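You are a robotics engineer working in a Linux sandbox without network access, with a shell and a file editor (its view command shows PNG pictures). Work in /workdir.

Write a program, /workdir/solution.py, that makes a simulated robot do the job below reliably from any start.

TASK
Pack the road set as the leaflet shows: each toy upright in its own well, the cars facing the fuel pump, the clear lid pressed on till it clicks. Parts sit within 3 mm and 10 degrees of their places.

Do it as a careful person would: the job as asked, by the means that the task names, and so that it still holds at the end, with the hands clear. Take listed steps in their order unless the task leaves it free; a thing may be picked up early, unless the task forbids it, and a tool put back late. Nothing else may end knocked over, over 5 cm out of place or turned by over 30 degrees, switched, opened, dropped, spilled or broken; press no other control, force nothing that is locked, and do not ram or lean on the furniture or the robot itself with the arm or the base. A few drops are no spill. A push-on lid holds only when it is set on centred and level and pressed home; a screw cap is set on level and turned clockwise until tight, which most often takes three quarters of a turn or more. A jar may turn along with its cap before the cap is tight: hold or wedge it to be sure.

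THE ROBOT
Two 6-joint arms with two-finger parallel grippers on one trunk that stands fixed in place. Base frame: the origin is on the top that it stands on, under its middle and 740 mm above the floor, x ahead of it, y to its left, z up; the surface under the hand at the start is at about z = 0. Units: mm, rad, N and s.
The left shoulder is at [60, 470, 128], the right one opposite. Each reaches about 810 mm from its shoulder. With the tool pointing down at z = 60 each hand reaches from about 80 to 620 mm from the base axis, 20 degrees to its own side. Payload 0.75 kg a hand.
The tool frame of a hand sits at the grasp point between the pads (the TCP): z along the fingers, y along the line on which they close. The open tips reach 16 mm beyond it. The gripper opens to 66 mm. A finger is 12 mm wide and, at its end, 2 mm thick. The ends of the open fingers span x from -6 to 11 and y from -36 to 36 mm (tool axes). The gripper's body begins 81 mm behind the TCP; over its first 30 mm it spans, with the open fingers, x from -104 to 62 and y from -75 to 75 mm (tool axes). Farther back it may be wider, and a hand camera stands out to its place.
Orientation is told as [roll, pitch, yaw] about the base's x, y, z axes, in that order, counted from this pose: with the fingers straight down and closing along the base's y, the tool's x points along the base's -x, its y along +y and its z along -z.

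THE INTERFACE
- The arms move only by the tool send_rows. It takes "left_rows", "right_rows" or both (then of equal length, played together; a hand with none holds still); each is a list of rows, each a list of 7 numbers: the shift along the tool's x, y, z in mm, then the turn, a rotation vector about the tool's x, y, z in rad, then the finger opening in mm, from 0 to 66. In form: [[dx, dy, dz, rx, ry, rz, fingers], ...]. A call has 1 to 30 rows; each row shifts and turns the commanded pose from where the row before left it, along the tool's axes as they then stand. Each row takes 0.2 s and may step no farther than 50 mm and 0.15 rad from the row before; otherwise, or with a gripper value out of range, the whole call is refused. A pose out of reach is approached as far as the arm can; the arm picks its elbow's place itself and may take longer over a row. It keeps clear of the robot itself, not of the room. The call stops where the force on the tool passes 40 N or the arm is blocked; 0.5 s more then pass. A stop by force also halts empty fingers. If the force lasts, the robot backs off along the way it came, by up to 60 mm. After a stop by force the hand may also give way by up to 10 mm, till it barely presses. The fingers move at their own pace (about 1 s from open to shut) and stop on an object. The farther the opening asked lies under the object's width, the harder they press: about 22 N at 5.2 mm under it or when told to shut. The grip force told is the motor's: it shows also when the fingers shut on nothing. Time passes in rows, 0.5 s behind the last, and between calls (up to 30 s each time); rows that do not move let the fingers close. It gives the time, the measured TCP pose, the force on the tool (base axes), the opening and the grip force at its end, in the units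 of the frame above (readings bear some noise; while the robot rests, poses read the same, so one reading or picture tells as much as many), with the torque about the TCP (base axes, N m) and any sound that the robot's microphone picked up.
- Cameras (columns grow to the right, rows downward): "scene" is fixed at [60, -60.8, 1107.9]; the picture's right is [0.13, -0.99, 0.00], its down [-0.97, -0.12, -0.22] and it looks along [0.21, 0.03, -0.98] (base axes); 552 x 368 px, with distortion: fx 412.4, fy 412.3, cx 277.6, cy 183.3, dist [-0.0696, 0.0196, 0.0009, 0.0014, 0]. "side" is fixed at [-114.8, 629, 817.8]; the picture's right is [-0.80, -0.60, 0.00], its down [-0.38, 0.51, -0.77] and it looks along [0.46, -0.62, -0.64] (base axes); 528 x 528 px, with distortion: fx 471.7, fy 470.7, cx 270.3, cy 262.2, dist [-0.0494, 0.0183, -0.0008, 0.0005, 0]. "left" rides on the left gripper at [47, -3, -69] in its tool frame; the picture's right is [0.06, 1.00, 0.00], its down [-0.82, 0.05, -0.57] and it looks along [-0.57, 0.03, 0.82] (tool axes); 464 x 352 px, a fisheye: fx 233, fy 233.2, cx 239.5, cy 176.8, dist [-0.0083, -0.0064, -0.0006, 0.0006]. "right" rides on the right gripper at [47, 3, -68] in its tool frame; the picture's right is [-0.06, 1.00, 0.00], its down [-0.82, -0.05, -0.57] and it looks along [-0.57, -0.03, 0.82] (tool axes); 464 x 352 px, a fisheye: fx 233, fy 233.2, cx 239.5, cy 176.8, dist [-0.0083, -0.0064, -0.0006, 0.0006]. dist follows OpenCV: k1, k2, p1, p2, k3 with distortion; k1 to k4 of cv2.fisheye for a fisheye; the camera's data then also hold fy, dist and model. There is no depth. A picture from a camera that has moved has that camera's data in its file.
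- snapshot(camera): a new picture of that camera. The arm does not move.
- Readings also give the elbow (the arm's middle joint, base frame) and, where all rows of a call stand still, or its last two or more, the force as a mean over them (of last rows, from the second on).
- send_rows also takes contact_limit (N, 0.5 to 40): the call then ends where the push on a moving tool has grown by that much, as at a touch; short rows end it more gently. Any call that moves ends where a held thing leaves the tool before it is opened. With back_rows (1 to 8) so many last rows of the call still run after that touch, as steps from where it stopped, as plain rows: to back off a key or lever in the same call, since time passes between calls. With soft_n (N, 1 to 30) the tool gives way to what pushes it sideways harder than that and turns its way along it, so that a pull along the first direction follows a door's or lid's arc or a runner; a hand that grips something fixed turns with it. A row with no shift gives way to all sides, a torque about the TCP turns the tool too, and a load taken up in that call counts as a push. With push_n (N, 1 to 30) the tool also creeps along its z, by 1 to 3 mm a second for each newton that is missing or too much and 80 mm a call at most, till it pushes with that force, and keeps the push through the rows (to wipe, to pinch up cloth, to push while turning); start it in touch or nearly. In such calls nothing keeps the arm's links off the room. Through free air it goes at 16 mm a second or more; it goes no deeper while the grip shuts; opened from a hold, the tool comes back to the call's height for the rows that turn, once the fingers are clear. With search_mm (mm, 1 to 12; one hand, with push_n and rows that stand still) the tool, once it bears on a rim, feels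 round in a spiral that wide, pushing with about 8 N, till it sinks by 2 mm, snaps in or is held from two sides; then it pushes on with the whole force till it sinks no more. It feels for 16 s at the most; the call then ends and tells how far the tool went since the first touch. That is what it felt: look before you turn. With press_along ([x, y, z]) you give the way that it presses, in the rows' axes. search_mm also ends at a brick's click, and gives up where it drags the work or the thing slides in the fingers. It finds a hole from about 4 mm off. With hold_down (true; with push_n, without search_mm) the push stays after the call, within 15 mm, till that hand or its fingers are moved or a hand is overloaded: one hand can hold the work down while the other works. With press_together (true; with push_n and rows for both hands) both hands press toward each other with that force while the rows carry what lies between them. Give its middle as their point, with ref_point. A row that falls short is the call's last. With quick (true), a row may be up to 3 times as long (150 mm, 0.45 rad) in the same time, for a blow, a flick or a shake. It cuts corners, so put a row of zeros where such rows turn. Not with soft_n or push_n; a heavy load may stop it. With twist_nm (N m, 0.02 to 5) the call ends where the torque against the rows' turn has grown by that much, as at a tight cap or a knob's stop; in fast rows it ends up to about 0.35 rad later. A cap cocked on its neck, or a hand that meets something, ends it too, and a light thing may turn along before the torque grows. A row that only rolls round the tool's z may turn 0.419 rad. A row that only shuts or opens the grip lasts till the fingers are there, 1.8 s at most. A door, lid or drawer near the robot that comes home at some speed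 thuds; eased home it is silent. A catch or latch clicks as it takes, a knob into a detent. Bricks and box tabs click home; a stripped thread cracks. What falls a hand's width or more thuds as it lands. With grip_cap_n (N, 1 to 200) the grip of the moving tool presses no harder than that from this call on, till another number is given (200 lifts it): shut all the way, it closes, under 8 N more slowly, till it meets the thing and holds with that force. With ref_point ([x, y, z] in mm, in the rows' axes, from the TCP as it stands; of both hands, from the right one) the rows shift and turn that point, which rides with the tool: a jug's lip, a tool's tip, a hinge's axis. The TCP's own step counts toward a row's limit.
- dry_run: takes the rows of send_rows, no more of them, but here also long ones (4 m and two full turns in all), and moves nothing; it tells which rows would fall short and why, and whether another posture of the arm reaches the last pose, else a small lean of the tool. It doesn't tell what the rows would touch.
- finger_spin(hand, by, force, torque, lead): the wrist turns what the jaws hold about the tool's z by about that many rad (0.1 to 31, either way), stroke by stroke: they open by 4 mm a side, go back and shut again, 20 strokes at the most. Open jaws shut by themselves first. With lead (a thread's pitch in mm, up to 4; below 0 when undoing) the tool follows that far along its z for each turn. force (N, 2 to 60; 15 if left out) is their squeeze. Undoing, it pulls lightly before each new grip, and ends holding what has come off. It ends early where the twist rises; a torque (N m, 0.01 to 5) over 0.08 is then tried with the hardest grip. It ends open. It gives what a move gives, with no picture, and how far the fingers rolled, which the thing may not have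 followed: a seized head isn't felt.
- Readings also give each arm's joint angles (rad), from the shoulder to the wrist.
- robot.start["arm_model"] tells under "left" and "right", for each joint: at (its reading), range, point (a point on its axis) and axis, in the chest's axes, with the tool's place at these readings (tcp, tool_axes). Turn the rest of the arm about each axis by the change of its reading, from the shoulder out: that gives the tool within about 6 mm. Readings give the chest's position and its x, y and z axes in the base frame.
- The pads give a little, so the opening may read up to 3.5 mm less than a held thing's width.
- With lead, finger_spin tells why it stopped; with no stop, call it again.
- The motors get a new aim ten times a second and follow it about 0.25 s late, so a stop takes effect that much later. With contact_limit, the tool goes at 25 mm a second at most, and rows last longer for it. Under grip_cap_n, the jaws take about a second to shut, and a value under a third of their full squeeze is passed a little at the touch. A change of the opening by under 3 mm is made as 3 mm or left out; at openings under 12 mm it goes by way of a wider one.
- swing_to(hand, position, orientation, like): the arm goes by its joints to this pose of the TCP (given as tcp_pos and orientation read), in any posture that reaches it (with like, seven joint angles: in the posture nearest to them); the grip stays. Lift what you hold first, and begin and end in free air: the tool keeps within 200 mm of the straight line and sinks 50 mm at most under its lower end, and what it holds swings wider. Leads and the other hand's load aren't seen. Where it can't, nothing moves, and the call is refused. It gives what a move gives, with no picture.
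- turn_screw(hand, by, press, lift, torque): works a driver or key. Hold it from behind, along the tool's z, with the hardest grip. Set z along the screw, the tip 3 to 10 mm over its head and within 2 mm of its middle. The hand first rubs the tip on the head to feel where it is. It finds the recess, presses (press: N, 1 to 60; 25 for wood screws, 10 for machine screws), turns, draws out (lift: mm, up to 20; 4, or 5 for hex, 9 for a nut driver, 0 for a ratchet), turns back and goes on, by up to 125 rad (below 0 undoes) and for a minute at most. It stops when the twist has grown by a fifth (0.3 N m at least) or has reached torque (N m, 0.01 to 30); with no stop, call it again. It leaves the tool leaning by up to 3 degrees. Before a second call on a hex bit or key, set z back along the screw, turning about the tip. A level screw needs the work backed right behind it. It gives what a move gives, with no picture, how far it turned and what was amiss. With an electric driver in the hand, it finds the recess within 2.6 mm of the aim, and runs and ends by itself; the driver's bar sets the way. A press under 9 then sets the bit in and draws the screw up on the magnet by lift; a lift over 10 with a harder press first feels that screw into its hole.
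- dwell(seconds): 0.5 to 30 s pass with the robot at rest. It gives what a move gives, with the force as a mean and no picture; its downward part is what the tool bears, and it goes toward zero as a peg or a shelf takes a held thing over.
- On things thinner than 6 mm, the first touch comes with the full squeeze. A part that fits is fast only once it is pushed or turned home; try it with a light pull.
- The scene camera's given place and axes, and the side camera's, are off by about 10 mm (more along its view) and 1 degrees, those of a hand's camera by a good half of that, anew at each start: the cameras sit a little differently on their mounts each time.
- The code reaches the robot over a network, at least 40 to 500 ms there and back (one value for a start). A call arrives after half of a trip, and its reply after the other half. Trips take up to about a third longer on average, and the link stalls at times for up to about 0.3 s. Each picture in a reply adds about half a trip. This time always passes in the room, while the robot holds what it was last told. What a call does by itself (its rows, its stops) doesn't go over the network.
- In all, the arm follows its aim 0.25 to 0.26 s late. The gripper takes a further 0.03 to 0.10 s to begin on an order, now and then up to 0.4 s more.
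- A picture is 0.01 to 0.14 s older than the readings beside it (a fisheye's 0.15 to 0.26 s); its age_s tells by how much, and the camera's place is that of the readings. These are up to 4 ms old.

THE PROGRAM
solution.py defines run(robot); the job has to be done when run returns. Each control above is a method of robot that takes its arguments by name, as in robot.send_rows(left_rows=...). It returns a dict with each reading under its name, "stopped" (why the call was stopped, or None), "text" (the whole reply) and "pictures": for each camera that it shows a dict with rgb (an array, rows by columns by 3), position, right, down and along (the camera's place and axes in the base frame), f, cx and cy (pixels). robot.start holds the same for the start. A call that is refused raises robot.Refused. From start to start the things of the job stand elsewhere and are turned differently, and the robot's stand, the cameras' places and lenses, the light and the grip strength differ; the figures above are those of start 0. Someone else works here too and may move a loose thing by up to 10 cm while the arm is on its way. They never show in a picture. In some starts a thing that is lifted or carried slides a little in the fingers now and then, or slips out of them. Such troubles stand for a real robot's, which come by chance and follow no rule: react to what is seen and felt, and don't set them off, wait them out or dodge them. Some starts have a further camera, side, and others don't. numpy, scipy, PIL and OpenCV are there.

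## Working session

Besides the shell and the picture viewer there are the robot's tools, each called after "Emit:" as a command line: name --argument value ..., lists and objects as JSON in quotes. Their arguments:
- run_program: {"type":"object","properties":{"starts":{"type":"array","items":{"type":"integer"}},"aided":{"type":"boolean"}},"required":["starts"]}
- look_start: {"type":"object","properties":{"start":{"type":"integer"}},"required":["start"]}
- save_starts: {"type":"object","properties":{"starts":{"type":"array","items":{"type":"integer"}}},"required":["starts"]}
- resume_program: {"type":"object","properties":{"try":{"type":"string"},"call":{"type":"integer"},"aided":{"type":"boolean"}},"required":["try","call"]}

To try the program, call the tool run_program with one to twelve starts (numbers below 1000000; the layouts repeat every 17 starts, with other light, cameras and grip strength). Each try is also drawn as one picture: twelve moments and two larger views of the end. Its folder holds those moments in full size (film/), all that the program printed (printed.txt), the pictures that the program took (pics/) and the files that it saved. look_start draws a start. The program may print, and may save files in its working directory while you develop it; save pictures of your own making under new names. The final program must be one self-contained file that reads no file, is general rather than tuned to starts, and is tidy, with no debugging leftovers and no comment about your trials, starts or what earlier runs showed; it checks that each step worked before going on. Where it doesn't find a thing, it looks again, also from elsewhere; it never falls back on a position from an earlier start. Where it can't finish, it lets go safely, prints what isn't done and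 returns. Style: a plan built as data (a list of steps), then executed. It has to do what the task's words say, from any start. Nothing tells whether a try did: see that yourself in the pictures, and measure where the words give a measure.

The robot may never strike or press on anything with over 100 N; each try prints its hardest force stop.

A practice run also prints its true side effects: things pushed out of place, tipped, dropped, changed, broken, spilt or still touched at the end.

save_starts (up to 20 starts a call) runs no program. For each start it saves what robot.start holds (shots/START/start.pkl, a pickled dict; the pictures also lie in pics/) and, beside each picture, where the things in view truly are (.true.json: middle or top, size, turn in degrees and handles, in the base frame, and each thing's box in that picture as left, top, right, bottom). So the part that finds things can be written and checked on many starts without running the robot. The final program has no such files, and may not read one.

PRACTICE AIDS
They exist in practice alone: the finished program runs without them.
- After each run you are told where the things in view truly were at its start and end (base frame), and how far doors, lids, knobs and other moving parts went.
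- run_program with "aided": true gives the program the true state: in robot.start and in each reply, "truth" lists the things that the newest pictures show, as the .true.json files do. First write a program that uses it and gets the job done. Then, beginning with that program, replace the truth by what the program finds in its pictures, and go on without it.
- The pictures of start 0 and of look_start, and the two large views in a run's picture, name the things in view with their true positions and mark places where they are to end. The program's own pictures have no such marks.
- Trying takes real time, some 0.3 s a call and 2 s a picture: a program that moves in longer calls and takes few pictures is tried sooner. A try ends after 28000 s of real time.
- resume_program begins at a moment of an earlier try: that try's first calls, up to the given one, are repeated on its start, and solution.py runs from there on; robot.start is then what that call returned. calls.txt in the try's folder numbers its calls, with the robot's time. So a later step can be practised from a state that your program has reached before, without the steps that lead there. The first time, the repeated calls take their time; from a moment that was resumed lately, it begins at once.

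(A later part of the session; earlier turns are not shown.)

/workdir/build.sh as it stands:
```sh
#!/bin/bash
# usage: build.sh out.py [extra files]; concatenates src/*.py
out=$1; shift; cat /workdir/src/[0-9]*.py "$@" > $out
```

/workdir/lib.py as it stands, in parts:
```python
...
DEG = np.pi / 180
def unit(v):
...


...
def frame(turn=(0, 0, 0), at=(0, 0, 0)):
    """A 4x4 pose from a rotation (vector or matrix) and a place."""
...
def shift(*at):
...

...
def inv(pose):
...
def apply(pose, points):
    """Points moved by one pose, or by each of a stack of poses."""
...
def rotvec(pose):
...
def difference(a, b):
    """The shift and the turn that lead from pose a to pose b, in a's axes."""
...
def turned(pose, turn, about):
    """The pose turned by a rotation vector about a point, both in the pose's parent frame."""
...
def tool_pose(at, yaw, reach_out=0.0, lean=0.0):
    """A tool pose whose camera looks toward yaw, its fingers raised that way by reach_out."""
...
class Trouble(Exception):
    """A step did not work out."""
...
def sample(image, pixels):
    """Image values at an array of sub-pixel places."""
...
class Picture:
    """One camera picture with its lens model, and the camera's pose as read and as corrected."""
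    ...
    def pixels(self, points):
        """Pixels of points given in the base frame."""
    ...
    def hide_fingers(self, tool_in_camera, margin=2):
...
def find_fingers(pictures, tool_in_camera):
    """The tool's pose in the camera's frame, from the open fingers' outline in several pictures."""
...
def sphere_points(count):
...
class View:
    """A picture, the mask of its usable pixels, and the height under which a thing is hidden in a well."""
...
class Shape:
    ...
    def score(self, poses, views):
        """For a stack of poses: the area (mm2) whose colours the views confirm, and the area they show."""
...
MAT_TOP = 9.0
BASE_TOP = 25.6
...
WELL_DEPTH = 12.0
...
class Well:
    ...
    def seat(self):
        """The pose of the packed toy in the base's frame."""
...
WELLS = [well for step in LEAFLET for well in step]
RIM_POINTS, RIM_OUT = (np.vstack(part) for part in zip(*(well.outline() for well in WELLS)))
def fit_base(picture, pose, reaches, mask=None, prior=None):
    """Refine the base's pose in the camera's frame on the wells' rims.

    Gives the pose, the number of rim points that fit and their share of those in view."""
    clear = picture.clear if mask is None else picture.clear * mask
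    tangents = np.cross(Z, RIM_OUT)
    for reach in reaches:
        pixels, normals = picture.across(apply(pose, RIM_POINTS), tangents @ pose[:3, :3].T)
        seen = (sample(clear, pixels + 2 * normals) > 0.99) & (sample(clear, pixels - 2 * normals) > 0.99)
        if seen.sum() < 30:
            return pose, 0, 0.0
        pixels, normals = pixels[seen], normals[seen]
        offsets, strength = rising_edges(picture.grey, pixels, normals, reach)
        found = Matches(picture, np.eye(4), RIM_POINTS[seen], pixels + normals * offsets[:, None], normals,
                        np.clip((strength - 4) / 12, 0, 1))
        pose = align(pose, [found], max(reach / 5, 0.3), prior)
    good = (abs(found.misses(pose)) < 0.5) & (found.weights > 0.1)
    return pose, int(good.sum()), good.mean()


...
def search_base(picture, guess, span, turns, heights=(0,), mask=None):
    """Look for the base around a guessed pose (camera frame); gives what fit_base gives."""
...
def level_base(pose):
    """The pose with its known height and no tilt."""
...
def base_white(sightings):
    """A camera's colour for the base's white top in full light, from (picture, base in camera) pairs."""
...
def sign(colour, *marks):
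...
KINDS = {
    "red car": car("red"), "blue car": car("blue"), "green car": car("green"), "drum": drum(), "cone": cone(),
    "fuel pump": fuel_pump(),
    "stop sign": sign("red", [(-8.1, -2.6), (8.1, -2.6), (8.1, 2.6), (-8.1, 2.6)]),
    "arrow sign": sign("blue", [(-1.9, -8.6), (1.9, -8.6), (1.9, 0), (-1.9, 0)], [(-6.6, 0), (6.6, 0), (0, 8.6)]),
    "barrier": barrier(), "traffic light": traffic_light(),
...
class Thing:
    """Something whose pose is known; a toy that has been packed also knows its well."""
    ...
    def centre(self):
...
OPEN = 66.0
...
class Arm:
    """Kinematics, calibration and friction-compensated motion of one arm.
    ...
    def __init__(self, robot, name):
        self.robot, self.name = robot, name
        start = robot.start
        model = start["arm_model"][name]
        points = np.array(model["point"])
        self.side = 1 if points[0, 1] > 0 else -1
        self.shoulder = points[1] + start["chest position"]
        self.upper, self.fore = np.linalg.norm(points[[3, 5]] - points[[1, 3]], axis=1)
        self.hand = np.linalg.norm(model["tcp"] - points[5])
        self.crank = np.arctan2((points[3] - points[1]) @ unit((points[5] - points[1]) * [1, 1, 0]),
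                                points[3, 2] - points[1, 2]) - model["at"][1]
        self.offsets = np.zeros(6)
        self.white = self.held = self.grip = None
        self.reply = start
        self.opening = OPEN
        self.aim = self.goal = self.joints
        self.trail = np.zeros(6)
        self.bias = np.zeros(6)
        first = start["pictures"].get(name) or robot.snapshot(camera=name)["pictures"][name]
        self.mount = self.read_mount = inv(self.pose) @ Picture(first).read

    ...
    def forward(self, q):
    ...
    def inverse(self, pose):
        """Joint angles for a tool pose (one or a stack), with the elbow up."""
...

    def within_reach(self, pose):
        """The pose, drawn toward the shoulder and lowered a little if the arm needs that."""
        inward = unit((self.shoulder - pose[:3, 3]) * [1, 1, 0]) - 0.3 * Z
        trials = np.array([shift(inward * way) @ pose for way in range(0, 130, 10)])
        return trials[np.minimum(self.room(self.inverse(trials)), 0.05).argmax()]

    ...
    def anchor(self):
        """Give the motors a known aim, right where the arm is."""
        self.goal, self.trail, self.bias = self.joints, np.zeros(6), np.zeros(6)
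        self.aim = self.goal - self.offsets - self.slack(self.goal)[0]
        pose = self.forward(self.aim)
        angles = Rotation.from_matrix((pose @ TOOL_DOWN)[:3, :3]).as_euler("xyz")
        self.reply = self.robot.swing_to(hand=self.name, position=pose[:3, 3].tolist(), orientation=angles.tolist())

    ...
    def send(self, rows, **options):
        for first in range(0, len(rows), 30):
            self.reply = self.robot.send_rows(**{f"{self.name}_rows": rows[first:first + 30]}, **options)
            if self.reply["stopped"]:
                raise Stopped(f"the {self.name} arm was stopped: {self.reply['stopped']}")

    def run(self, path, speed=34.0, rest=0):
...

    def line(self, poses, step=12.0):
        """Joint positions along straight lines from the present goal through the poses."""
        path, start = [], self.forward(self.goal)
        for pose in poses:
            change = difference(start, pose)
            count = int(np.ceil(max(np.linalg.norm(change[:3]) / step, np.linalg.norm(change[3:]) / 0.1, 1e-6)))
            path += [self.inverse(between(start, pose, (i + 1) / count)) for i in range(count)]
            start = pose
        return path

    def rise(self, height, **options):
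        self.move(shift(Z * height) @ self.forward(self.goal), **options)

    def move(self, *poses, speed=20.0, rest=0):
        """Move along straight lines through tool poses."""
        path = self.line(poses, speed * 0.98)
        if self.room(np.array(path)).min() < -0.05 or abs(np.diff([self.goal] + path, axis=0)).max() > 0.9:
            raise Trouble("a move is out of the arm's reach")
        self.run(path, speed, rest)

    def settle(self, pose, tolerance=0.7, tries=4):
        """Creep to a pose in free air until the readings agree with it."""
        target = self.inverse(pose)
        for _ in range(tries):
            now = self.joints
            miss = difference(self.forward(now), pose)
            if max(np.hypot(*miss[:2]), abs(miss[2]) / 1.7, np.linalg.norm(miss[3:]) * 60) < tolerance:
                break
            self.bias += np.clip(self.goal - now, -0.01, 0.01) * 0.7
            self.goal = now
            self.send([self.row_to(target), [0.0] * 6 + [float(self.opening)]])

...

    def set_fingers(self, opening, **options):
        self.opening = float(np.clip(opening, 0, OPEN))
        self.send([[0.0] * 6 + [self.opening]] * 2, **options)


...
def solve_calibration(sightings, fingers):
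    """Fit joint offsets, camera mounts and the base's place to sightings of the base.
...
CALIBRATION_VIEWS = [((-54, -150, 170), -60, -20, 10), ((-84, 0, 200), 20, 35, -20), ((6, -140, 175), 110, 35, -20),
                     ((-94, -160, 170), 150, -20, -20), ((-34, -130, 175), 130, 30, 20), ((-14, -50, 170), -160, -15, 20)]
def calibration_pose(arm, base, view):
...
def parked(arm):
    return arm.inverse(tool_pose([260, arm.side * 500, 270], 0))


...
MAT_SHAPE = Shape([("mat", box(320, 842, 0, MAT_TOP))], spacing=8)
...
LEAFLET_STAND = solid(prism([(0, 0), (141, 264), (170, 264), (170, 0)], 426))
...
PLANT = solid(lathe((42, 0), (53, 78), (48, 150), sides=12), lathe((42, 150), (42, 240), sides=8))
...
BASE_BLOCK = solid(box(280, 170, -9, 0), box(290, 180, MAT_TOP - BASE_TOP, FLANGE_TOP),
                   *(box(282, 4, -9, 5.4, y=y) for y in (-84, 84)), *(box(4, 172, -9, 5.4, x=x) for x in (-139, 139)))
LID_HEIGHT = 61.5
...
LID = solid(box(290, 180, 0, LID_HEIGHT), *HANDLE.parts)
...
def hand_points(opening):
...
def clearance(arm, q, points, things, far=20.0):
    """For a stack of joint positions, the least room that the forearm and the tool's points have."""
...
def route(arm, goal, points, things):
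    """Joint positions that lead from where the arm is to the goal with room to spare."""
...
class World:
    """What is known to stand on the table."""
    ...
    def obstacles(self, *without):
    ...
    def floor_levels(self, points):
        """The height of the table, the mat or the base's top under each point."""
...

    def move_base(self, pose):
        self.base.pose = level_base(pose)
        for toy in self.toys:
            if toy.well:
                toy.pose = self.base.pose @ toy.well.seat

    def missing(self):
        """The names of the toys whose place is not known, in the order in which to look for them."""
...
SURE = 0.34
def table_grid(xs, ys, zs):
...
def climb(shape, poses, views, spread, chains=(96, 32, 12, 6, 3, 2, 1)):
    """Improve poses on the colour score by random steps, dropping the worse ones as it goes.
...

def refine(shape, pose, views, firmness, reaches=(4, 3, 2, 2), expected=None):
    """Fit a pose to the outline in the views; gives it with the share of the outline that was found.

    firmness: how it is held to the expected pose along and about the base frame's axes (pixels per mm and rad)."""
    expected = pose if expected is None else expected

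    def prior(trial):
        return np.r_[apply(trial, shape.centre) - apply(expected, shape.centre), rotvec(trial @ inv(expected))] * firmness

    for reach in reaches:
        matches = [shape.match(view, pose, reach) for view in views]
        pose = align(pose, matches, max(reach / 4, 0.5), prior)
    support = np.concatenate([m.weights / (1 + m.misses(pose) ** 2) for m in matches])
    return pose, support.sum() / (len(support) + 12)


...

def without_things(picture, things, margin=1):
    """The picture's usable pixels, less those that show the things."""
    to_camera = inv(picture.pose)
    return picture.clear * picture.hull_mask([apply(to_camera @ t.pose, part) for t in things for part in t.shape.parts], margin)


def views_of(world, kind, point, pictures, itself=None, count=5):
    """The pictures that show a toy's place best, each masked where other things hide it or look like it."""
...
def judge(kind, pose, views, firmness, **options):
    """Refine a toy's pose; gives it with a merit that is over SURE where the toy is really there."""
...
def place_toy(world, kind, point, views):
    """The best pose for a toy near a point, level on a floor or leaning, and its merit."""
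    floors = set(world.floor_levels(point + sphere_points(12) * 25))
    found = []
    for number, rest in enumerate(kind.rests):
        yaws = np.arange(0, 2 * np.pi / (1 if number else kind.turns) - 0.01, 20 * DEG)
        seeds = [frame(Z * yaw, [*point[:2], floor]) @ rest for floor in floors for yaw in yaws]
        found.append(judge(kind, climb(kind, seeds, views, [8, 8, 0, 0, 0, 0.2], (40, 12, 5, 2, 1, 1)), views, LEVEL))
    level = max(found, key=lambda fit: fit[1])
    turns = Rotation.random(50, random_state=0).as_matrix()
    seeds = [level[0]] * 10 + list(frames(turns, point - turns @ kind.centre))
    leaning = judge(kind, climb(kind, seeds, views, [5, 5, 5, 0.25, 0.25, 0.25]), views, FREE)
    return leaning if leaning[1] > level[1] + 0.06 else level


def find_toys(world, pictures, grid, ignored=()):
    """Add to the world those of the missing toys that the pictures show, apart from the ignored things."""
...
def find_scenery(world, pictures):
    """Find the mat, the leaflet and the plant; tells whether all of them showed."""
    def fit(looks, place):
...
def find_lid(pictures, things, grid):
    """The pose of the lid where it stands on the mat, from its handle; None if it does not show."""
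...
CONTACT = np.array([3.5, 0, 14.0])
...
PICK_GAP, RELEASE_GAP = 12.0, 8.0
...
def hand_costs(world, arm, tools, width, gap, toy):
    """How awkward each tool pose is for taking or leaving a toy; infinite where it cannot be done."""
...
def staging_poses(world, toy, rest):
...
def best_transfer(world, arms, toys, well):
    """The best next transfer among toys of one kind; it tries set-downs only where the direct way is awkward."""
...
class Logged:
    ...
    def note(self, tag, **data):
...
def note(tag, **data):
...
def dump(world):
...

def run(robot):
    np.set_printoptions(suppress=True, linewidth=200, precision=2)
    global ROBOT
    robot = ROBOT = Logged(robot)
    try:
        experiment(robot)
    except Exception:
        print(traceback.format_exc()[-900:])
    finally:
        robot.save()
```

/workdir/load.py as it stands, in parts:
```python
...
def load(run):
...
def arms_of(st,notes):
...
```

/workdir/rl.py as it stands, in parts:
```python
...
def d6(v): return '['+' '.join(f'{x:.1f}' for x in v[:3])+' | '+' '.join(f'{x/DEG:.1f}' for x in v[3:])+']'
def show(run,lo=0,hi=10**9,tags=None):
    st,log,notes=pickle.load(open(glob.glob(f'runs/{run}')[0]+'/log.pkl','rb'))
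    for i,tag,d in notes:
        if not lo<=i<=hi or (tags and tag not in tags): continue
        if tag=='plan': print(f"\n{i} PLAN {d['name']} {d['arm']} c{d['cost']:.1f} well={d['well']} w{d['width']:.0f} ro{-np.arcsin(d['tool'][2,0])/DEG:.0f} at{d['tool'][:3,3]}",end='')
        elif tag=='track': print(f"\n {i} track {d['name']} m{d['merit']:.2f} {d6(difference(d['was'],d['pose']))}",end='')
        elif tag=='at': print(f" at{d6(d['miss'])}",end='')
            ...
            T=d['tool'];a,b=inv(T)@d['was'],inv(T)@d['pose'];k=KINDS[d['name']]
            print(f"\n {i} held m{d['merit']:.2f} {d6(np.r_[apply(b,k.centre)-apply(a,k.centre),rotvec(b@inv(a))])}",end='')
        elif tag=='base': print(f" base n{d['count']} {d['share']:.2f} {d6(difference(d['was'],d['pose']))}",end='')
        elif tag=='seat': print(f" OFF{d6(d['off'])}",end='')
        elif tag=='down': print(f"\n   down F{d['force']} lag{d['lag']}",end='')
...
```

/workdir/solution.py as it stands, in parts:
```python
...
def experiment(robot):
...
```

View /workdir/v/h.png

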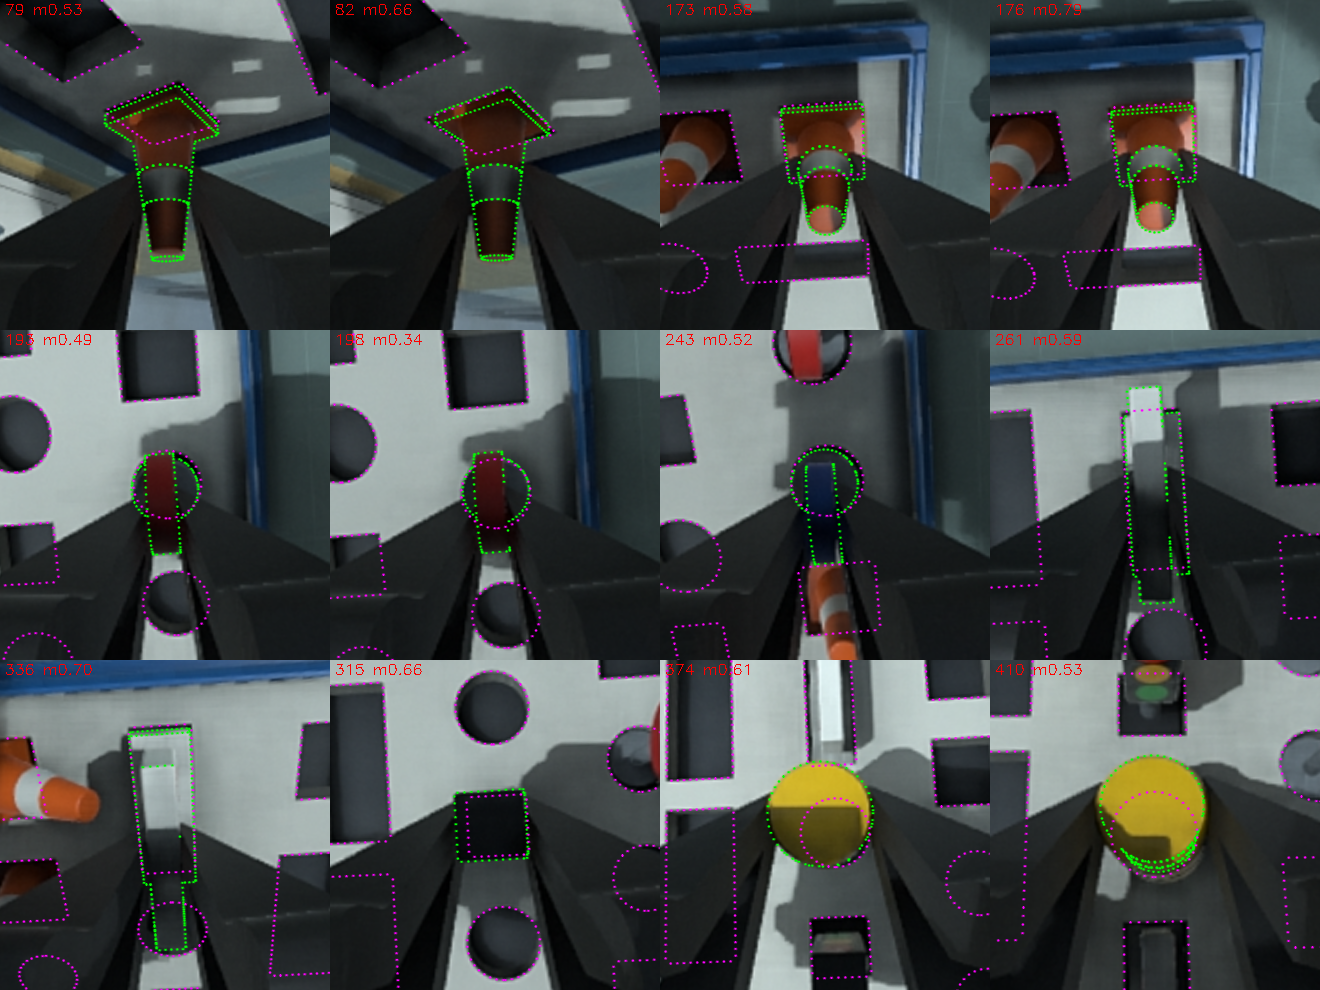

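```bash
cd /workdir && python3 - <<'E'
import pickle,glob
for r in glob.glob('runs/00[678]*/log.pkl'):
    st,log,notes=pickle.load(open(r,'rb'))
    for n,kw,rep in log:
        if rep.get('stopped'): print(r,n,repr(rep['stopped']));print(rep['text'][:700])
E
python3 -c "import mujoco" 2>&1 | tail -1; tail -5 runs/008_start20/calls.txt | cut -c1-200; grep -n "find_lid\|LID_GRID" src/*.py | head
```

```text
runs/008_start20/log.pkl send_rows 'stopped in row 4 (right hand): the force on the tool passed its limit at 59 N (the readings are from after the stop); the commanded pose is now the measured one'
time: 604.9
left_tcp_pos: [268.1, 507.6, 273.8]
left_orientation: [0.045, -0.039, 0.081]
left_contact_force: [-0.5, -0.8, 0.1]
left_wrist_torque: [0.01, 0.05, 0.0]
left_width: 66.0
left_grasp_force: 0.1
left_joint angles: [-0.138, -0.501, 0.0, 1.894, -0.044, 1.709, -0.065]
left_elbow: [-30.9, 457.0, 420.0]
right_tcp_pos: [264.0, -277.3, 88.3]
right_orientation: [-0.395, 1.292, -2.452]
right_contact_force: [0.2, 0.3, 5.5]
right_wrist_torque: [-0.68, 0.15, 0.16]
right_width: 24.4
right_grasp_force: 33.4
right_joint angles: [0.178, -0.044, 0.0, 2.946, 2.157, 1.176, 0.314]
right_elbow: [106.1, -461.9, 430.0]
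right joints allow a turn about the tool's z of: [2.618, -3.316]
chest position: [-0.2, 
452 599.8 s snapshot
453 600.9 s send_rows
454 603.4 s send_rows
455 603.5 s snapshot
456 604.9 s send_rows
src/55_search.py:168:def find_lid(pictures, things, grid):
src/70_packer.py:12:LID_GRID = table_grid(range(150, 520, 4), range(-100, 520, 4), [MAT_TOP + LID_HEIGHT + 10])
src/70_packer.py:121:        lid = find_lid(pictures, world.fixtures, LID_GRID)
```

```bash
cd /workdir && cp -r src src_v1 && python3 - <<'E'
import re
def sub(f,a,b):
    s=open(f).read(); assert s.count(a)==1,(f,a,s.count(a)); open(f,'w').write(s.replace(a,b))
def cut(f,a,b,new=''):
    s=open(f).read(); i=s.index(a); j=s.index(b,i) if b else len(s); open(f,'w').write(s[:i]+new+s[j:])
f='src/40_arm.py'
sub(f,'''    def within_reach(self, pose):''','''    def within_reach(self, pose, margin=0.05):''')
sub(f,"np.minimum(self.room(self.inverse(trials)), 0.05)","np.minimum(self.room(self.inverse(trials)), margin)")
sub(f,'''        self.reply = self.robot.swing_to(hand=self.name, position=pose[:3, 3].tolist(), orientation=angles.tolist())''',
'''        self.reply = self.robot.swing_to(hand=self.name, position=pose[:3, 3].tolist(), orientation=angles.tolist(),
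                                         like=self.reply[f"{self.name}_joint angles"])
        self.anchored = True''')
sub(f,'''            if self.reply["stopped"]:
''','''            if self.reply["stopped"]:
                self.goal, self.aim, self.anchored = self.joints, self.joints - self.offsets, False
''')
sub(f,'''        self.opening = OPEN
        self.aim = self.goal''','''        self.opening = OPEN
        self.anchored = False
        self.aim = self.goal''')
cut(f,"    def rise(self","    def move(self",'''    def rise(self, height, **options):
        """Go straight up, and then a little toward the shoulder where the reach ends."""
        start = self.forward(self.goal)
        self.move(*(self.within_reach(shift(Z * height * part) @ start, 0) for part in (1 / 3, 2 / 3, 1)), **options)

''')
cut(f,"    def settle(self","    def set_fingers",'''    def trim(self):
        """Make up, in the moves to come, for most of what the joints fall short now."""
        self.bias = self.bias + np.clip(self.goal - self.joints, -0.008, 0.008) * 0.7

''')
f='src/55_search.py'
cut(f,"def refine(","    for reach in reaches:\n        matches",'''def refine(shape, pose, views, firmness, reaches=(4, 3, 2, 2), expected=None, axes=None):
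    """Fit a pose to the outline in the views; gives it with the share of the outline that was found.

    firmness: how it is held to the expected pose along and about the axes (pixels per mm and rad);
    these are the base frame's, at the shape's centre, unless others are given."""
    expected = pose if expected is None else expected
    axes = shift(apply(expected, shape.centre)) if axes is None else axes

    def prior(trial):
        return difference(axes, trial @ inv(expected) @ axes) * firmness

''')
f='src/60_planner.py'
s=open(f).read().rstrip('\n')+'''


def best_set_down(world, arm):
    """The best pose in which the arm can leave its toy on the table with the grip that it has."""
    toy, found = arm.held, []
    for number, rest in enumerate(toy.shape.rests):
        poses = (staging_poses(world, toy, rest).reshape(-1, 1, 4, 4) @ toy.shape.alike).reshape(-1, 4, 4)
        tools = poses @ inv(arm.grip)
        costs = hand_costs(world, arm, tools, arm.width, PICK_GAP, toy) + 5 * (number > 0) + 9 * tools[:, 2, 1] ** 2
        found += zip(costs, poses)
    cost, pose = min(found, key=lambda entry: entry[0], default=(np.inf, None))
    if np.isinf(cost):
        raise Trouble(f"there is no room to set the {toy.name} down")
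    return pose


# A toy enters its well tipped toward one corner, slides into that corner and is stood up there.
# Each row: mm toward the corner, mm across, the corner's depth under the rim, the share of the tilt.
ENTRY = np.array([(-3, 0, -12, 1), (-3, 0, -1, 1), (-3, 1.2, 1.5, 1), (-2.5, -1.5, 3, 1), (-1, 1.5, 3.5, 1), (0.5, -1.2, 4, 1),
                  (2, 0, 4, 1), (2, 0, 4.5, 0.5), (2, 0, 5, 0), (1.2, 1.2, 6, 0), (0.8, -1.2, 7.5, 0), (0, 0, 8.5, 0)])
ENTRY_RISE = 5.8


def entry_paths(well, tilt):
    """For each corner (or side of a round well), the toy's poses in the base's frame on its way in."""
    half = np.array([well.length, well.width or well.length, 1]) / 2
    wheels = 2.0 * well.toy.endswith("car")
    for angle in np.arange(45, 405, 90 if well.width else 45) * DEG:
        way = np.array([np.cos(angle), np.sin(angle), 0])
        lead = np.sign(way) if well.width else way
        turn = np.cross(Z, lead * (ENTRY_RISE + wheels * Y + 1.2 * (not well.width)) / (2 * half)) * tilt
        yield np.array([shift(well.x, well.y, 0) @ shift(lead * along + np.cross(Z, way) * across)
                        @ turned(shift(-Z * (depth + wheels * (depth > 0))), turn * share, lead * half)
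                        for along, across, depth, share in ENTRY])


def best_entries(world, arm, well, turn):
    """The ways into the well that the arm and the neighbours allow, the roomiest first."""
    toy, found = arm.held, []
    hand = hand_points(arm.width)
    load = np.vstack([hand, apply(arm.grip, toy.shape.cover)])
    for tilt in (1, 0.6, 0):
        for path in entry_paths(well, tilt):
            tools = world.base.pose @ path @ turn @ inv(arm.grip)
            q = arm.inverse(np.vstack([[shift(Z * height) @ tools[0] for height in (30, 15)], tools]))
            room = arm.room(q).min()
            beside = min(clearance(arm, q, load, world.obstacles(toy), 10).min(), clearance(arm, q, hand, world.floors, 10).min() + 2)
            if room > -0.02 and beside > 1:
                found.append(((4 / beside) ** 2 + (0.08 / (room + 0.06)) ** 2 + 4 * (1 - tilt), path @ turn))
    if not found:
        raise Trouble(f"there is no way into the well for the {toy.name}")
    return [path for _, path in sorted(found, key=lambda entry: entry[0])]


'''
open(f,'w').write(s)
E
cat > src/70_packer.py <<'E'
# ---------------------------------------------------------------- the robot at work

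# Where each hand looks over the table from: tool place, yaw and reach-out (degrees).
SURVEY_VIEWS = {
    "right": [((120, -170, 200), 0, -10), ((370, -60, 180), 0, 15), ((370, -300, 180), 0, 15), ((220, -300, 190), 60, -10),
              ((330, -460, 150), 75, 20), ((380, -440, 170), 105, 0), ((380, -220, 190), 165, -10),
              ((180, -230, 190), -150, 20), ((430, -340, 160), 180, -10)],
    "left": [((370, 280, 200), -135, 0), ((130, 180, 160), -90, 20), ((160, -10, 200), 15, -10), ((370, 150, 190), 0, 10),
             ((280, 300, 190), 0, 0)],
}
TOY_GRID = table_grid(range(0, 600, 4), range(-560, 400, 4), range(12, 56, 8))
LID_GRID = table_grid(range(150, 520, 4), range(-100, 520, 4), [MAT_TOP + LID_HEIGHT + 10])
KNOWN = np.array([0.15, 0.15, 3, 120, 120, 5])
GRIPPED = np.array([2, 4, 1.6, 90, 45, 90])
SLIPPED = np.array([0.6, 4, 0.6, 45, 10, 45])
SAFE_HEIGHT = 78.0


class Packer:
    """Does the steps of the job. Each step checks its outcome and raises Trouble if it fails."""

    def __init__(self, robot):
        self.robot = robot
        self.arms = [Arm(robot, "right"), Arm(robot, "left")]
        self.world = World(self.arms)
        self.work_place = None

    # Moving and looking.

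    def travel(self, arm, pose, rest=1):
        """Take an arm and its load to a tool pose over the toys' heads, with the other arm out of the way."""
        for other in self.arms:
            if other is not arm:
                self.park(other)
        self.fly(arm, pose, rest)

    def fly(self, arm, pose, rest):
        points = hand_points(arm.width if arm.held else arm.opening)
        if arm.held:
            points = np.vstack([points, apply(arm.grip, arm.held.shape.cover)])
        up, down = (SAFE_HEIGHT - apply(end, points)[:, 2].min() for end in (arm.forward(arm.goal), pose))
        if up > 4:
            arm.rise(up)
        above = arm.within_reach(shift(Z * down) @ pose, 0) if down > 4 else pose
        path = route(arm, arm.inverse(above), points, self.world.floors + self.world.obstacles(arm.held))
        arm.run(path, rest=0 if down > 4 else rest)
        if down > 4:
            arm.move(shift(Z * down / 2) @ pose, pose, speed=12, rest=rest)

    def park(self, arm):
        if abs(arm.goal - arm.inverse(parked(arm))).max() > 0.1:
            self.fly(arm, parked(arm), 0)

    def look(self, arm):
        picture = arm.look()
        picture.hide_fingers(inv(arm.mount))
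        return picture

    def look_from(self, arm, pose):
        if arm.pose[2, 3] < SAFE_HEIGHT:
            arm.rise(SAFE_HEIGHT + 16 - arm.pose[2, 3])
        arm.opening = OPEN
        self.travel(arm, arm.within_reach(pose))
        return self.look(arm)

    def look_at(self, point, count=3, turn=0.0):
        """Pictures of a place from several sides, with whichever hand gets there best."""
        pictures = []
        for yaw in turn + np.arange(count) * 2 * np.pi / count:
            choices = []
            for arm, reach_out, back in itertools.product(self.arms, (-20, 0, 20), (50, 90)):
                pose = tool_pose(point * [1, 1, 0] + frame(Z * yaw)[:3, 0] * -back + Z * 135, yaw, reach_out * DEG)
                q = arm.inverse(pose)
                if arm.room(q) > 0.05 and clearance(arm, q[None], hand_points(OPEN), self.world.obstacles())[0] > 15:
                    choices.append((abs(reach_out) / 20 + back / 40 + np.linalg.norm(arm.pose[:3, 3] - point) / 150, arm, pose))
            if choices:
                pictures.append(self.look_from(*min(choices, key=lambda choice: choice[0])[1:]))
        return pictures

    def overview(self):
        return Picture(self.robot.snapshot(camera="scene")["pictures"]["scene"])

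    # Getting ready.

    def clear_the_view(self):
        for arm in self.arms:
            arm.anchor()
            arm.rise(max(240 - arm.pose[2, 3], 0), speed=30)
        for arm in self.arms:
            self.park(arm)

    def locate_base(self):
        """The base's rough pose: from the scene camera, or else from the hands' cameras."""
        for arm in [None] + self.arms:
            picture = self.look_from(arm, tool_pose([300, arm.side * 90, 230], 0)) if arm else self.overview()
            seen, count, share = search_base(picture, inv(picture.pose) @ shift(340, 0, BASE_TOP), 170, np.arange(0, 360, 5) * DEG)
            note("locate", count=count, share=share)  #DEV
            if count > 200 and share > 0.5:
                return level_base(picture.pose @ seen)
        raise Trouble("the base is nowhere to be seen")

    def sight_for_calibration(self, arm, base):
        """Pictures of the base from several sides with its pose in each, and the tool's pose in the camera's frame."""
        pictures = []
        for view in CALIBRATION_VIEWS:
            self.travel(arm, calibration_pose(arm, base, view))
            pictures.append(arm.look())
        self.park(arm)
        fingers, _ = find_fingers(pictures, inv(arm.read_mount))
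        sightings = []
        for picture in pictures:
            picture.hide_fingers(fingers)
            seen, _, share = search_base(picture, inv(picture.pose) @ base, 100, np.arange(-16, 17, 4) * DEG, (-15, 15))
            if share > 0.6:
                sightings.append((picture, seen))
        return sightings, fingers

    def calibrate(self):
        """Learn where the hands and their cameras truly are, by looking at the base."""
        before = self.locate_base()
        sightings, fingers = zip(*(self.sight_for_calibration(arm, before) for arm in self.arms))
        if np.linalg.norm(difference(before, self.locate_base()) * [1, 1, 0, 0, 0, 150]) > 4:
            raise Trouble("the base has been moved")
        if min(map(len, sightings)) < 4:
            raise Trouble("the base shows too seldom in the hands' cameras")
        fits, pose, misfits = solve_calibration(sum(sightings, []), dict(zip(self.arms, fingers)))
        note("cal", fits={a.name: (f[0], f[1], a.read_mount) for a, f in fits.items()}, base=pose, misfit=misfits.max(), white=[base_white(s) for s in sightings])  #DEV
        if np.median(misfits) > 1.5:
            raise Trouble("the sightings of the base do not agree")
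        for arm, seen in zip(self.arms, sightings):
            arm.goal = arm.goal + fits[arm][0] - arm.offsets
            (arm.offsets, arm.mount), arm.white = fits[arm], base_white(seen)
        self.world.base = Thing("base", BASE_BLOCK, pose)

    def survey_pictures(self, turn=0.0):
        return [self.look_from(arm, tool_pose(at, (yaw + turn) * DEG, reach_out * DEG))
                for arm in self.arms for at, yaw, reach_out in SURVEY_VIEWS[arm.name]]

    def survey(self):
        """Find the toys, the lid and what stands around them."""
        world, pictures = self.world, self.survey_pictures()
        if find_scenery(world, pictures):
            world.unexplored = None
        lid = find_lid(pictures, world.fixtures, LID_GRID)
        world.lid = Thing("lid", LID, lid)
        self.take_stock(pictures)
        note("survey", world=dump(world), missing=world.missing(), merit=min(t.merit for t in world.toys))  #DEV

    # Keeping track.

    def sight_base(self, picture):
        """Measure the base's pose in a close picture; gives it as this arm sees it, or None."""
        world = self.world
        mask = without_things(picture, [toy for toy in world.toys if toy.well or toy is picture.arm.held], 2)
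        expected = inv(picture.pose) @ world.base.pose

        def prior(trial):
            return difference(expected, trial) * [0.02, 0.02, 0.5, 300, 300, 10]

        seen, count, share = fit_base(picture, expected, (6, 4, 3, 2, 2), mask, prior)
        note("base", pose=picture.pose @ seen, was=world.base.pose, count=count, share=share)  #DEV
        if count < 25 or share < 0.6:
            return None
        world.move_base(picture.pose @ seen)
        return picture.pose @ seen

    def follow_base(self, pictures):
        """Look for the base in the pictures that should show it, in case it has been moved."""
        world = self.world
        rims = apply(world.base.pose, RIM_POINTS)
        showing = sorted(pictures, key=lambda p: -sample(p.clear, p.pixels(rims)).mean() / np.linalg.norm(p.pose[:3, 3] - rims.mean(0)))
        showing = [p for p in showing[:3] if sample(p.clear, p.pixels(rims)).mean() > 0.4]
        if any(self.sight_base(picture) is not None for picture in showing):
            return
        for picture in showing:
            seen, count, share = search_base(picture, inv(picture.pose) @ world.base.pose, 140, np.arange(-48, 49, 4) * DEG)
            note("search base", count=count, share=share, pose=difference(world.base.pose, picture.pose @ seen))  #DEV
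            if count > 100:
                world.move_base(picture.pose @ seen)
                self.sight_base(picture)
                return

    def track(self, toy, pictures):
        """Check a resting toy against pictures and refine its pose; None if too little of it shows."""
        kind, views = toy.shape, views_of(self.world, toy.shape, toy.centre, pictures, toy, 3)
        if max((shown(toy, view) for view in views), default=0) < 0.5:
            return None
        fits = [judge(kind, toy.pose, views, KNOWN, reaches=(6, 4, 3, 2, 2))]
        if fits[0][1] < SURE + 0.16 and not toy.well:
            fits.append(judge(kind, climb(kind, [toy.pose] * 6, views, [5, 5, 0, 0, 0, 0.15], (6, 3, 1, 1)), views, KNOWN))
        pose, merit = max(fits, key=lambda fit: fit[1])
        note("track", name=toy.name, pose=pose, was=toy.pose, merit=merit, packed=bool(toy.well), views=len(views))  #DEV
        if toy.well:
            return merit > SURE - 0.06 and np.linalg.norm(apply(pose, kind.centre) - toy.centre) < 4
        if merit > SURE - 0.06:
            toy.pose = pose
        return merit > SURE - 0.06

    def take_stock(self, pictures):
        """Bring the world up to date with new pictures: forget the toys that are gone, and find the missing."""
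        world = self.world
        self.follow_base(pictures)
        world.toys = [toy for toy in world.toys if self.track(toy, pictures) is not False]
        find_toys(world, pictures, TOY_GRID, [world.base])
        find_toys(world, pictures, (apply(world.base.pose, BASE_GRID)).astype(np.float32))
        for toy in world.toys:
            toy.well = toy.well or world.well_under(toy)
        world.move_base(world.base.pose)
        note("stock", world=dump(world), missing=world.missing())  #DEV

    def sight_held(self, picture, expected, lowest=-np.inf):
        """Measure how the toy sits in the fingers, given the grip that is expected; gives its pose."""
        arm = picture.arm
        toy, kind, pose, pinch = arm.held, arm.held.shape, arm.pose @ expected, arm.pose @ shift(CONTACT)
        alike = [other for other in self.world.toys if other.shape.colour == kind.colour and other is not toy]
        views = [View(picture, without_things(picture, alike), lowest)]
        options = dict(expected=pose, axes=pinch)
        fits = [judge(kind, pose, views, GRIPPED, reaches=(5, 4, 3, 2, 2), **options)]
        if fits[0][1] < SURE + 0.25:
            across = unit(np.cross(Y, CONTACT - arm.mount[:3, 3]))
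            slips = np.array([pinch @ frame(Y * turn * DEG, across * way) @ inv(pinch) @ pose
                              for turn in range(-40, 41, 5) for way in range(-10, 11, 2)])
            slipped, merit = judge(kind, slips[kind.score(slips, views)[0].argmax()], views, SLIPPED, **options)
            fits.append((slipped, merit - 0.12))
        found, merit = max(fits, key=lambda fit: fit[1])
        note("held", name=toy.name, pose=found, was=pose, merit=merit, merits=[f[1] for f in fits], tool=arm.pose, lowest=lowest)  #DEV
        if merit < SURE - 0.16:
            raise Trouble(f"the {toy.name} does not show in the fingers")
        toy.pose, arm.grip = found, inv(arm.pose) @ found
        return found

    # Picking and placing.

    def pick(self, transfer):
        """Look at the toy from above, pinch it and lift it."""
        arm, toy = transfer.arm, transfer.toy
        self.work_place = toy.centre
        in_toy = inv(toy.pose) @ transfer.source @ transfer.grasp
        tool = toy.pose @ in_toy
        rise = max(SAFE_HEIGHT + 4 - apply(tool, CONTACT)[2], 45)
        if self.track(toy, [self.look_from(arm, shift(Z * rise) @ tool)]) is False:
            raise Trouble(f"the {toy.name} is not where it was")
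        tool = toy.pose @ in_toy
        arm.opening = min(transfer.width + PICK_GAP, OPEN)
        arm.move(shift(Z * (rise - 8)) @ tool, speed=8, rest=2)
        arm.move(shift(Z * 28) @ tool, shift(Z * 14) @ tool, tool, speed=12, rest=1)
        note("at", want=tool, got=arm.pose, miss=difference(tool, arm.pose))  #DEV
        arm.set_fingers(0)
        note("grip", width=arm.width, want=transfer.width)  #DEV
        if not -4.5 < arm.width - transfer.width < 4:
            raise Trouble(f"the fingers missed the {toy.name}")
        grip = inv(arm.pose) @ toy.pose @ in_toy @ inv(transfer.grasp)
        arm.held, arm.grip = toy, shift(-Y * apply(grip @ transfer.grasp, CONTACT)[1]) @ grip
        arm.rise(rise, speed=16)

    def release(self, arm, gap):
        arm.held = None
        arm.set_fingers(arm.width + gap)
        arm.rise(50, speed=14, rest=1)

    def set_down(self, arm, target):
        """Stand or lay the held toy on the table or the mat."""
        toy = arm.held
        self.travel(arm, shift(Z * 20) @ target @ inv(arm.grip))
        self.work_place = target[:3, 3]
        self.sight_held(self.look(arm), arm.grip)
        arm.trim()
        tool = target @ inv(arm.grip)
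        arm.move(shift(Z * 8) @ tool, tool, speed=6, rest=1)
        toy.pose = target
        self.release(arm, PICK_GAP + 2)

    def check_hold(self, arm, well, grip, lowest=-np.inf):
        """From one picture: the base's pose, and the held toy's pose in the base's frame."""
        picture = self.look(arm)
        base = self.sight_base(picture)
        if base is None:
            raise Trouble("the base is not where it was")
        return base, inv(base) @ self.sight_held(picture, grip, lowest)

    def insert(self, arm, well, target):
        """Tip the held toy into its well, steering by the hand's camera."""
        toy, world = arm.held, self.world
        turn = inv(world.base.pose @ well.seat) @ target
        for attempt in range(3):
            entries = best_entries(world, arm, well, turn)
            entry, grip = entries[attempt % len(entries)], arm.grip
            self.travel(arm, shift(Z * 4) @ world.base.pose @ entry[0] @ inv(grip))
            self.work_place = apply(world.base.pose, well.seat[:3, 3])
            base, pose = self.check_hold(arm, well, grip)
            note("hover", off=difference(entry[0], pose), tilt=rotvec(entry[0] @ inv(turn)), lag=difference(arm.forward(arm.goal), arm.pose), entry=entry, base=base)  #DEV
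            arm.trim()
            tools = base @ entry @ inv(arm.grip)
            arm.run(arm.line(tools[:2], 5) + arm.line(tools[1:], 2.5, tools[1]), rest=1)
            note("down", force=arm.reply[f"{arm.name}_contact_force"], lag=arm.pose[:3, 3] - arm.forward(arm.goal)[:3, 3])  #DEV
            base, pose = self.check_hold(arm, well, arm.grip, BASE_TOP + 0.5)
            miss = difference(well.seat, pose @ inv(turn))
            note("seat", off=miss)  #DEV
            if miss[2] < WELL_DEPTH - 5 and np.hypot(*miss[:2]) < 3.5 and np.hypot(*miss[3:5]) < 10 * DEG:
                arm.rise(1 - miss[2], speed=3)
                toy.well, toy.pose = well, world.base.pose @ well.seat
                self.release(arm, RELEASE_GAP + 2)
                note("released", name=toy.name, attempt=attempt)  #DEV
                picture = self.look(arm)
                self.sight_base(picture)
                if self.track(toy, [picture]) is False:
                    raise Trouble(f"the {toy.name} does not sit in its well")
                return
            arm.rise(25, speed=6)
        raise Trouble(f"the {toy.name} would not go into its well")

    def loose_toys(self, name):
        """The toys of a kind that are still to be packed; looks all over the table again if none is known."""
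        world = self.world
        for turn in (None, 25, -25):
            if turn:
                self.take_stock(self.survey_pictures(turn))
            toys = [toy for toy in world.toys if toy.name == name and not toy.well]
            if toys:
                return [toy for toy in toys if world.floor_levels(toy.centre[None])[0] == BASE_TOP] or toys
        raise Trouble(f"the {name} is nowhere to be seen")

    def pack(self, well):
        """Bring a toy into the well, setting it down on the way where it needs another grip or the other arm."""
        for _ in range(6):
            if any(toy.well is well for toy in self.world.toys):
                return
            transfer = best_transfer(self.world, self.arms, self.loose_toys(well.toy), well)
            if transfer is None:
                raise Trouble(f"there is no way to take the {well.toy}")
            note("plan", name=well.toy, arm=transfer.arm.name, cost=transfer.cost, well=bool(transfer.well), width=transfer.width, tool=transfer.target @ transfer.grasp, source=transfer.source)  #DEV
            self.pick(transfer)
            if transfer.well:
                self.insert(transfer.arm, well, transfer.target)
            else:
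                self.set_down(transfer.arm, transfer.target)
        raise Trouble(f"the {well.toy} did not get to its well")

    # After trouble.

    def free_hands(self):
        """Bring the hands up and empty them, setting down what they still hold."""
        for arm in self.arms:
            if not arm.anchored:
                self.work_place = arm.pose[:3, 3]
            if arm.held and arm.width < 2.5:
                self.world.toys.remove(arm.held)
                arm.held = None
            if not arm.held and arm.pose[2, 3] < SAFE_HEIGHT + 16:
                arm.set_fingers(max(arm.width, 20) + RELEASE_GAP if arm.opening == 0 else arm.width)
            if not arm.anchored:
                arm.rise(45, speed=10, rest=1)
                arm.anchor()
            if arm.held:
                self.set_down(arm, best_set_down(self.world, arm))

    def recover(self):
        """Empty the hands and look at what has happened."""
        places = [self.work_place]
        self.free_hands()
        if self.world.mat and places[0] is not None:
            self.take_stock(self.look_at(places[0], 3, np.random.uniform(0, 2)))


E
python3 - <<'E'
def sub(f,a,b):
    s=open(f).read(); assert s.count(a)==1,(f,a,s.count(a)); open(f,'w').write(s.replace(a,b))
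import os;os.chdir('/workdir')
sub('src/45_calibration.py',"return arm.inverse(tool_pose([260, arm.side * 500, 270], 0))","return tool_pose([260, arm.side * 500, 270], 0)")
sub('src/40_arm.py','''    def line(self, poses, step=12.0):
        """Joint positions along straight lines from the present goal through the poses."""
        path, start = [], self.forward(self.goal)''','''    def line(self, poses, step, start=None):
        """Joint positions along straight lines through the poses, from the start or else from the present goal."""
        path, start = [], self.forward(self.goal) if start is None else start''')
sub('src/40_arm.py',"np.linalg.norm(change[3:]) / 0.1, 1e-6)","np.linalg.norm(change[3:]) / min(0.1, step / 80), 1e-6)")
sub('src/50_world.py','''    def move_base(self, pose):''','''    def well_under(self, toy):
        """The free well of its kind in which a toy sits, if any."""
        for well in WELLS:
            if well.toy == toy.name and all(other.well is not well for other in self.toys):
                miss = min((difference(self.base.pose @ well.seat @ turn, toy.pose) for turn in toy.shape.alike),
                           key=lambda miss: np.linalg.norm(miss[3:]))
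                if np.linalg.norm(miss[:3]) < 3.5 and np.linalg.norm(miss[3:5 if toy.name == "drum" else 6]) < 9 * DEG:
                    return well
        return None

    def move_base(self, pose):''')
sub('src/55_search.py','''def without_things(''','''def shown(toy, view):
    """The share of a toy that a view could show, if the view is close enough."""
    close = np.linalg.norm(toy.centre - view.picture.pose[:3, 3]) < 300
    return close * sample(view.mask, view.picture.pixels(apply(toy.pose, toy.shape.cover))).mean()


def without_things(''')
sub('src/55_search.py',"floors = set(world.floor_levels(point + sphere_points(12) * 25))","floors = set(world.floor_levels(point + sphere_points(12) * 25))\n    floors |= {BASE_TOP - WELL_DEPTH} if BASE_TOP in floors else set()")
sub('src/70_packer.py',"LID_GRID =","BASE_GRID = table_grid(range(-140, 141, 4), range(-84, 85, 4), range(4, 40, 8))\nLID_GRID =")
E
cat > src/90_main.py <<'E'
# ---------------------------------------------------------------- the plan

@dataclass
class Step:
    """A step of the plan: the Packer's method that does it, how often to try, and whether the rest depends on it."""
    title: str
    action: callable
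    arguments: tuple = ()
    tries: int = 4
    essential: bool = True


def make_plan():
    plan = [Step("clear the view", Packer.clear_the_view), Step("calibrate on the base", Packer.calibrate),
            Step("survey the table", Packer.survey)]
    plan += [Step(f"pack the {well.toy}", Packer.pack, (well,), 6, essential=False) for well in WELLS]
    return plan


def attempt(packer, step):
    """Do a step, recovering from trouble between tries; tells whether it worked."""
    for number in range(step.tries):
        try:
            if number:
                packer.recover()
            step.action(packer, *step.arguments)
            return True
        except (Trouble, packer.robot.Refused) as trouble:
            print(f"{step.title}: {trouble}")
            note("trouble", text=str(trouble))  #DEV
    return False


def run(robot):
    packer = Packer(robot)
    plan = make_plan()
    for number, step in enumerate(plan):
        if not attempt(packer, step):
            print("Not done:", step.title)
            attempt(packer, Step("recover", Packer.recover, tries=1))
            if step.essential:
                break
    for arm in packer.arms:
        packer.park(arm)
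E
python3 - <<'E'
s=open('/workdir/dev.py').read()
s=s.replace("def run(robot):","main = run\n\n\ndef experiment(robot):\n    main(robot)\n\n\ndef run(robot):")
open('/workdir/dev.py','w').write(s)
s=open('/workdir/rl.py').read()
s=s.replace("        elif tag=='seat'","        elif tag=='hover': print(f\" HOV{d6(d['off'])} tilt{d['tilt'][:2]/DEG} lag{d6(d['lag'])}\",end='')\n        elif tag=='seat'")
s=s.replace("held m{d['merit']:.2f}","held m{'/'.join(f'{m:.2f}' for m in d.get('merits',[d['merit']]))}")
open('/workdir/rl.py','w').write(s)
E
./build.sh solution.py dev.py && ./build.sh lib.py dev.py && python3 -c "import lib"
```

```text
(no output)
```

```bash
cd /workdir && python3 - <<'E'
def sub(f,a,b):
    s=open(f).read(); assert s.count(a)==1,(f,a,s.count(a)); open(f,'w').write(s.replace(a,b))
sub('src/90_main.py','''Step(f"pack the {well.toy}", Packer.pack, (well,), 6, essential=False) for well in WELLS]''','''Step(f"pack toy {number + 1} of the leaflet's step {step + 1}", Packer.pack_next, (wells, number), 6, essential=False)
             for step, wells in enumerate(LEAFLET) for number in range(len(wells))]''')
sub('src/70_packer.py','''    # After trouble.
''','''    def pack_next(self, wells, number):
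        """Fill the far wells of a leaflet's step first, so that the near toys are not in the way."""
        eye = apply(inv(self.world.base.pose), self.arms[0].shoulder)
        self.pack(sorted(wells, key=lambda well: -np.linalg.norm(well.seat[:3, 3] - eye))[number])

    # After trouble.
''')
E
./build.sh solution.py dev.py && ./build.sh lib.py dev.py && cat > c12.py <<'E'
from load import *
import time
# offline check of best_entries on a saved world
st,log,notes=pickle.load(open('runs/008_start20/log.pkl','rb'));arms,base=arms_of(st,notes);arms=list(arms.values())
w=World(arms);d=[n for n in notes if n[1]=='survey'][0][2]['world']
w.base=Thing('base',BASE_BLOCK,d['base']);w.mat=Thing('mat',MAT_SHAPE,d['mat']);w.lid=Thing('lid',LID,d['lid']);w.unexplored=None
w.fixtures+=[Thing(n,{'leaflet':LEAFLET_STAND,'plant':PLANT}[n],p) for n,p in d['fixtures'] if n in('leaflet','plant')]
w.toys=[Thing(n,KINDS[n],p) for n,p,_ in d['toys']]
for step in LEAFLET:
  for well in sorted(step,key=lambda x:-np.linalg.norm((w.base.pose@x.seat)[:3,3]-arms[0].shoulder)):
    while True:
        t=best_transfer(w,arms,[t for t in w.toys if t.name==well.toy and not t.well],well)
        t.toy.pose=t.target
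        if t.well: break
    a=t.arm;a.held=t.toy;a.grip=inv(t.grasp);a.reply=dict(a.reply);a.reply[a.name+'_width']=t.width
    turn=inv(w.base.pose@well.seat)@t.target;t0=time.time()
    e=best_entries(w,a,well,turn);t1=time.time();sd=best_set_down(w,a)
    print(well.toy,a.name,len(e),[np.round(rotvec(x[0]@inv(turn))[:2]/DEG) for x in e[:3]],f'{t1-t0:.1f} {time.time()-t1:.1f}',sd[:3,3])
    t.toy.well=well
E
OMP_NUM_THREADS=1 python3 c12.py
```

```text
cone right 9 [array([-12.,  12.]), array([-7.,  7.]), array([7., 7.])] 0.1 0.0 [ 100. -120.    0.]
cone right 10 [array([-12.,  12.]), array([12., 12.]), array([ 12., -12.])] 0.0 0.0 [ 100. -120.    0.]
cone right 10 [array([12., 12.]), array([-12.,  12.]), array([ 12., -12.])] 0.0 0.0 [ 390. -390.    9.]
cone right 11 [array([12., 12.]), array([ 12., -12.]), array([-12.,  12.])] 0.0 0.0 [ 390. -390.    9.]
stop sign right 19 [array([ 0., 17.]), array([-12.,  12.]), array([17., -0.])] 0.1 0.0 [ 100. -120.    0.]
arrow sign right 20 [array([ 0., 17.]), array([-12.,  12.]), array([12., 12.])] 0.1 0.0 [ 390. -350.    9.]
barrier right 10 [array([17.,  6.]), array([17., -6.]), array([-17.,   6.])] 0.1 0.0 [ 100. -120.    0.]
traffic light right 12 [array([-15.,  15.]), array([ 15., -15.]), array([-15., -15.])] 0.1 0.0 [ 100. -120.    0.]
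barrier right 12 [array([17.,  6.]), array([17., -6.]), array([-17.,   6.])] 0.0 0.0 [ 280. -220.    9.]
drum right 18 [array([ -0., -15.]), array([ 10., -10.]), array([-10., -10.])] 0.1 0.0 [ 280. -220.    9.]
drum right 24 [array([ -0., -15.]), array([-10., -10.]), array([ 10., -10.])] 0.1 0.0 [ 280. -220.    9.]
red car left 12 [array([-16.,  -6.]), array([-16.,   6.]), array([16., -6.])] 0.1 0.0 [130.  80.   0.]
blue car left 12 [array([16., -6.]), array([16.,  6.]), array([-16.,  -6.])] 0.1 0.0 [130.  80.   0.]
green car right 12 [array([16.,  6.]), array([16., -6.]), array([-16.,   6.])] 0.1 0.0 [130. -80.   0.]
fuel pump right 12 [array([-17., -13.]), array([-17.,  13.]), array([17., 13.])] 0.1 0.0 [ 260. -220.    9.]
```

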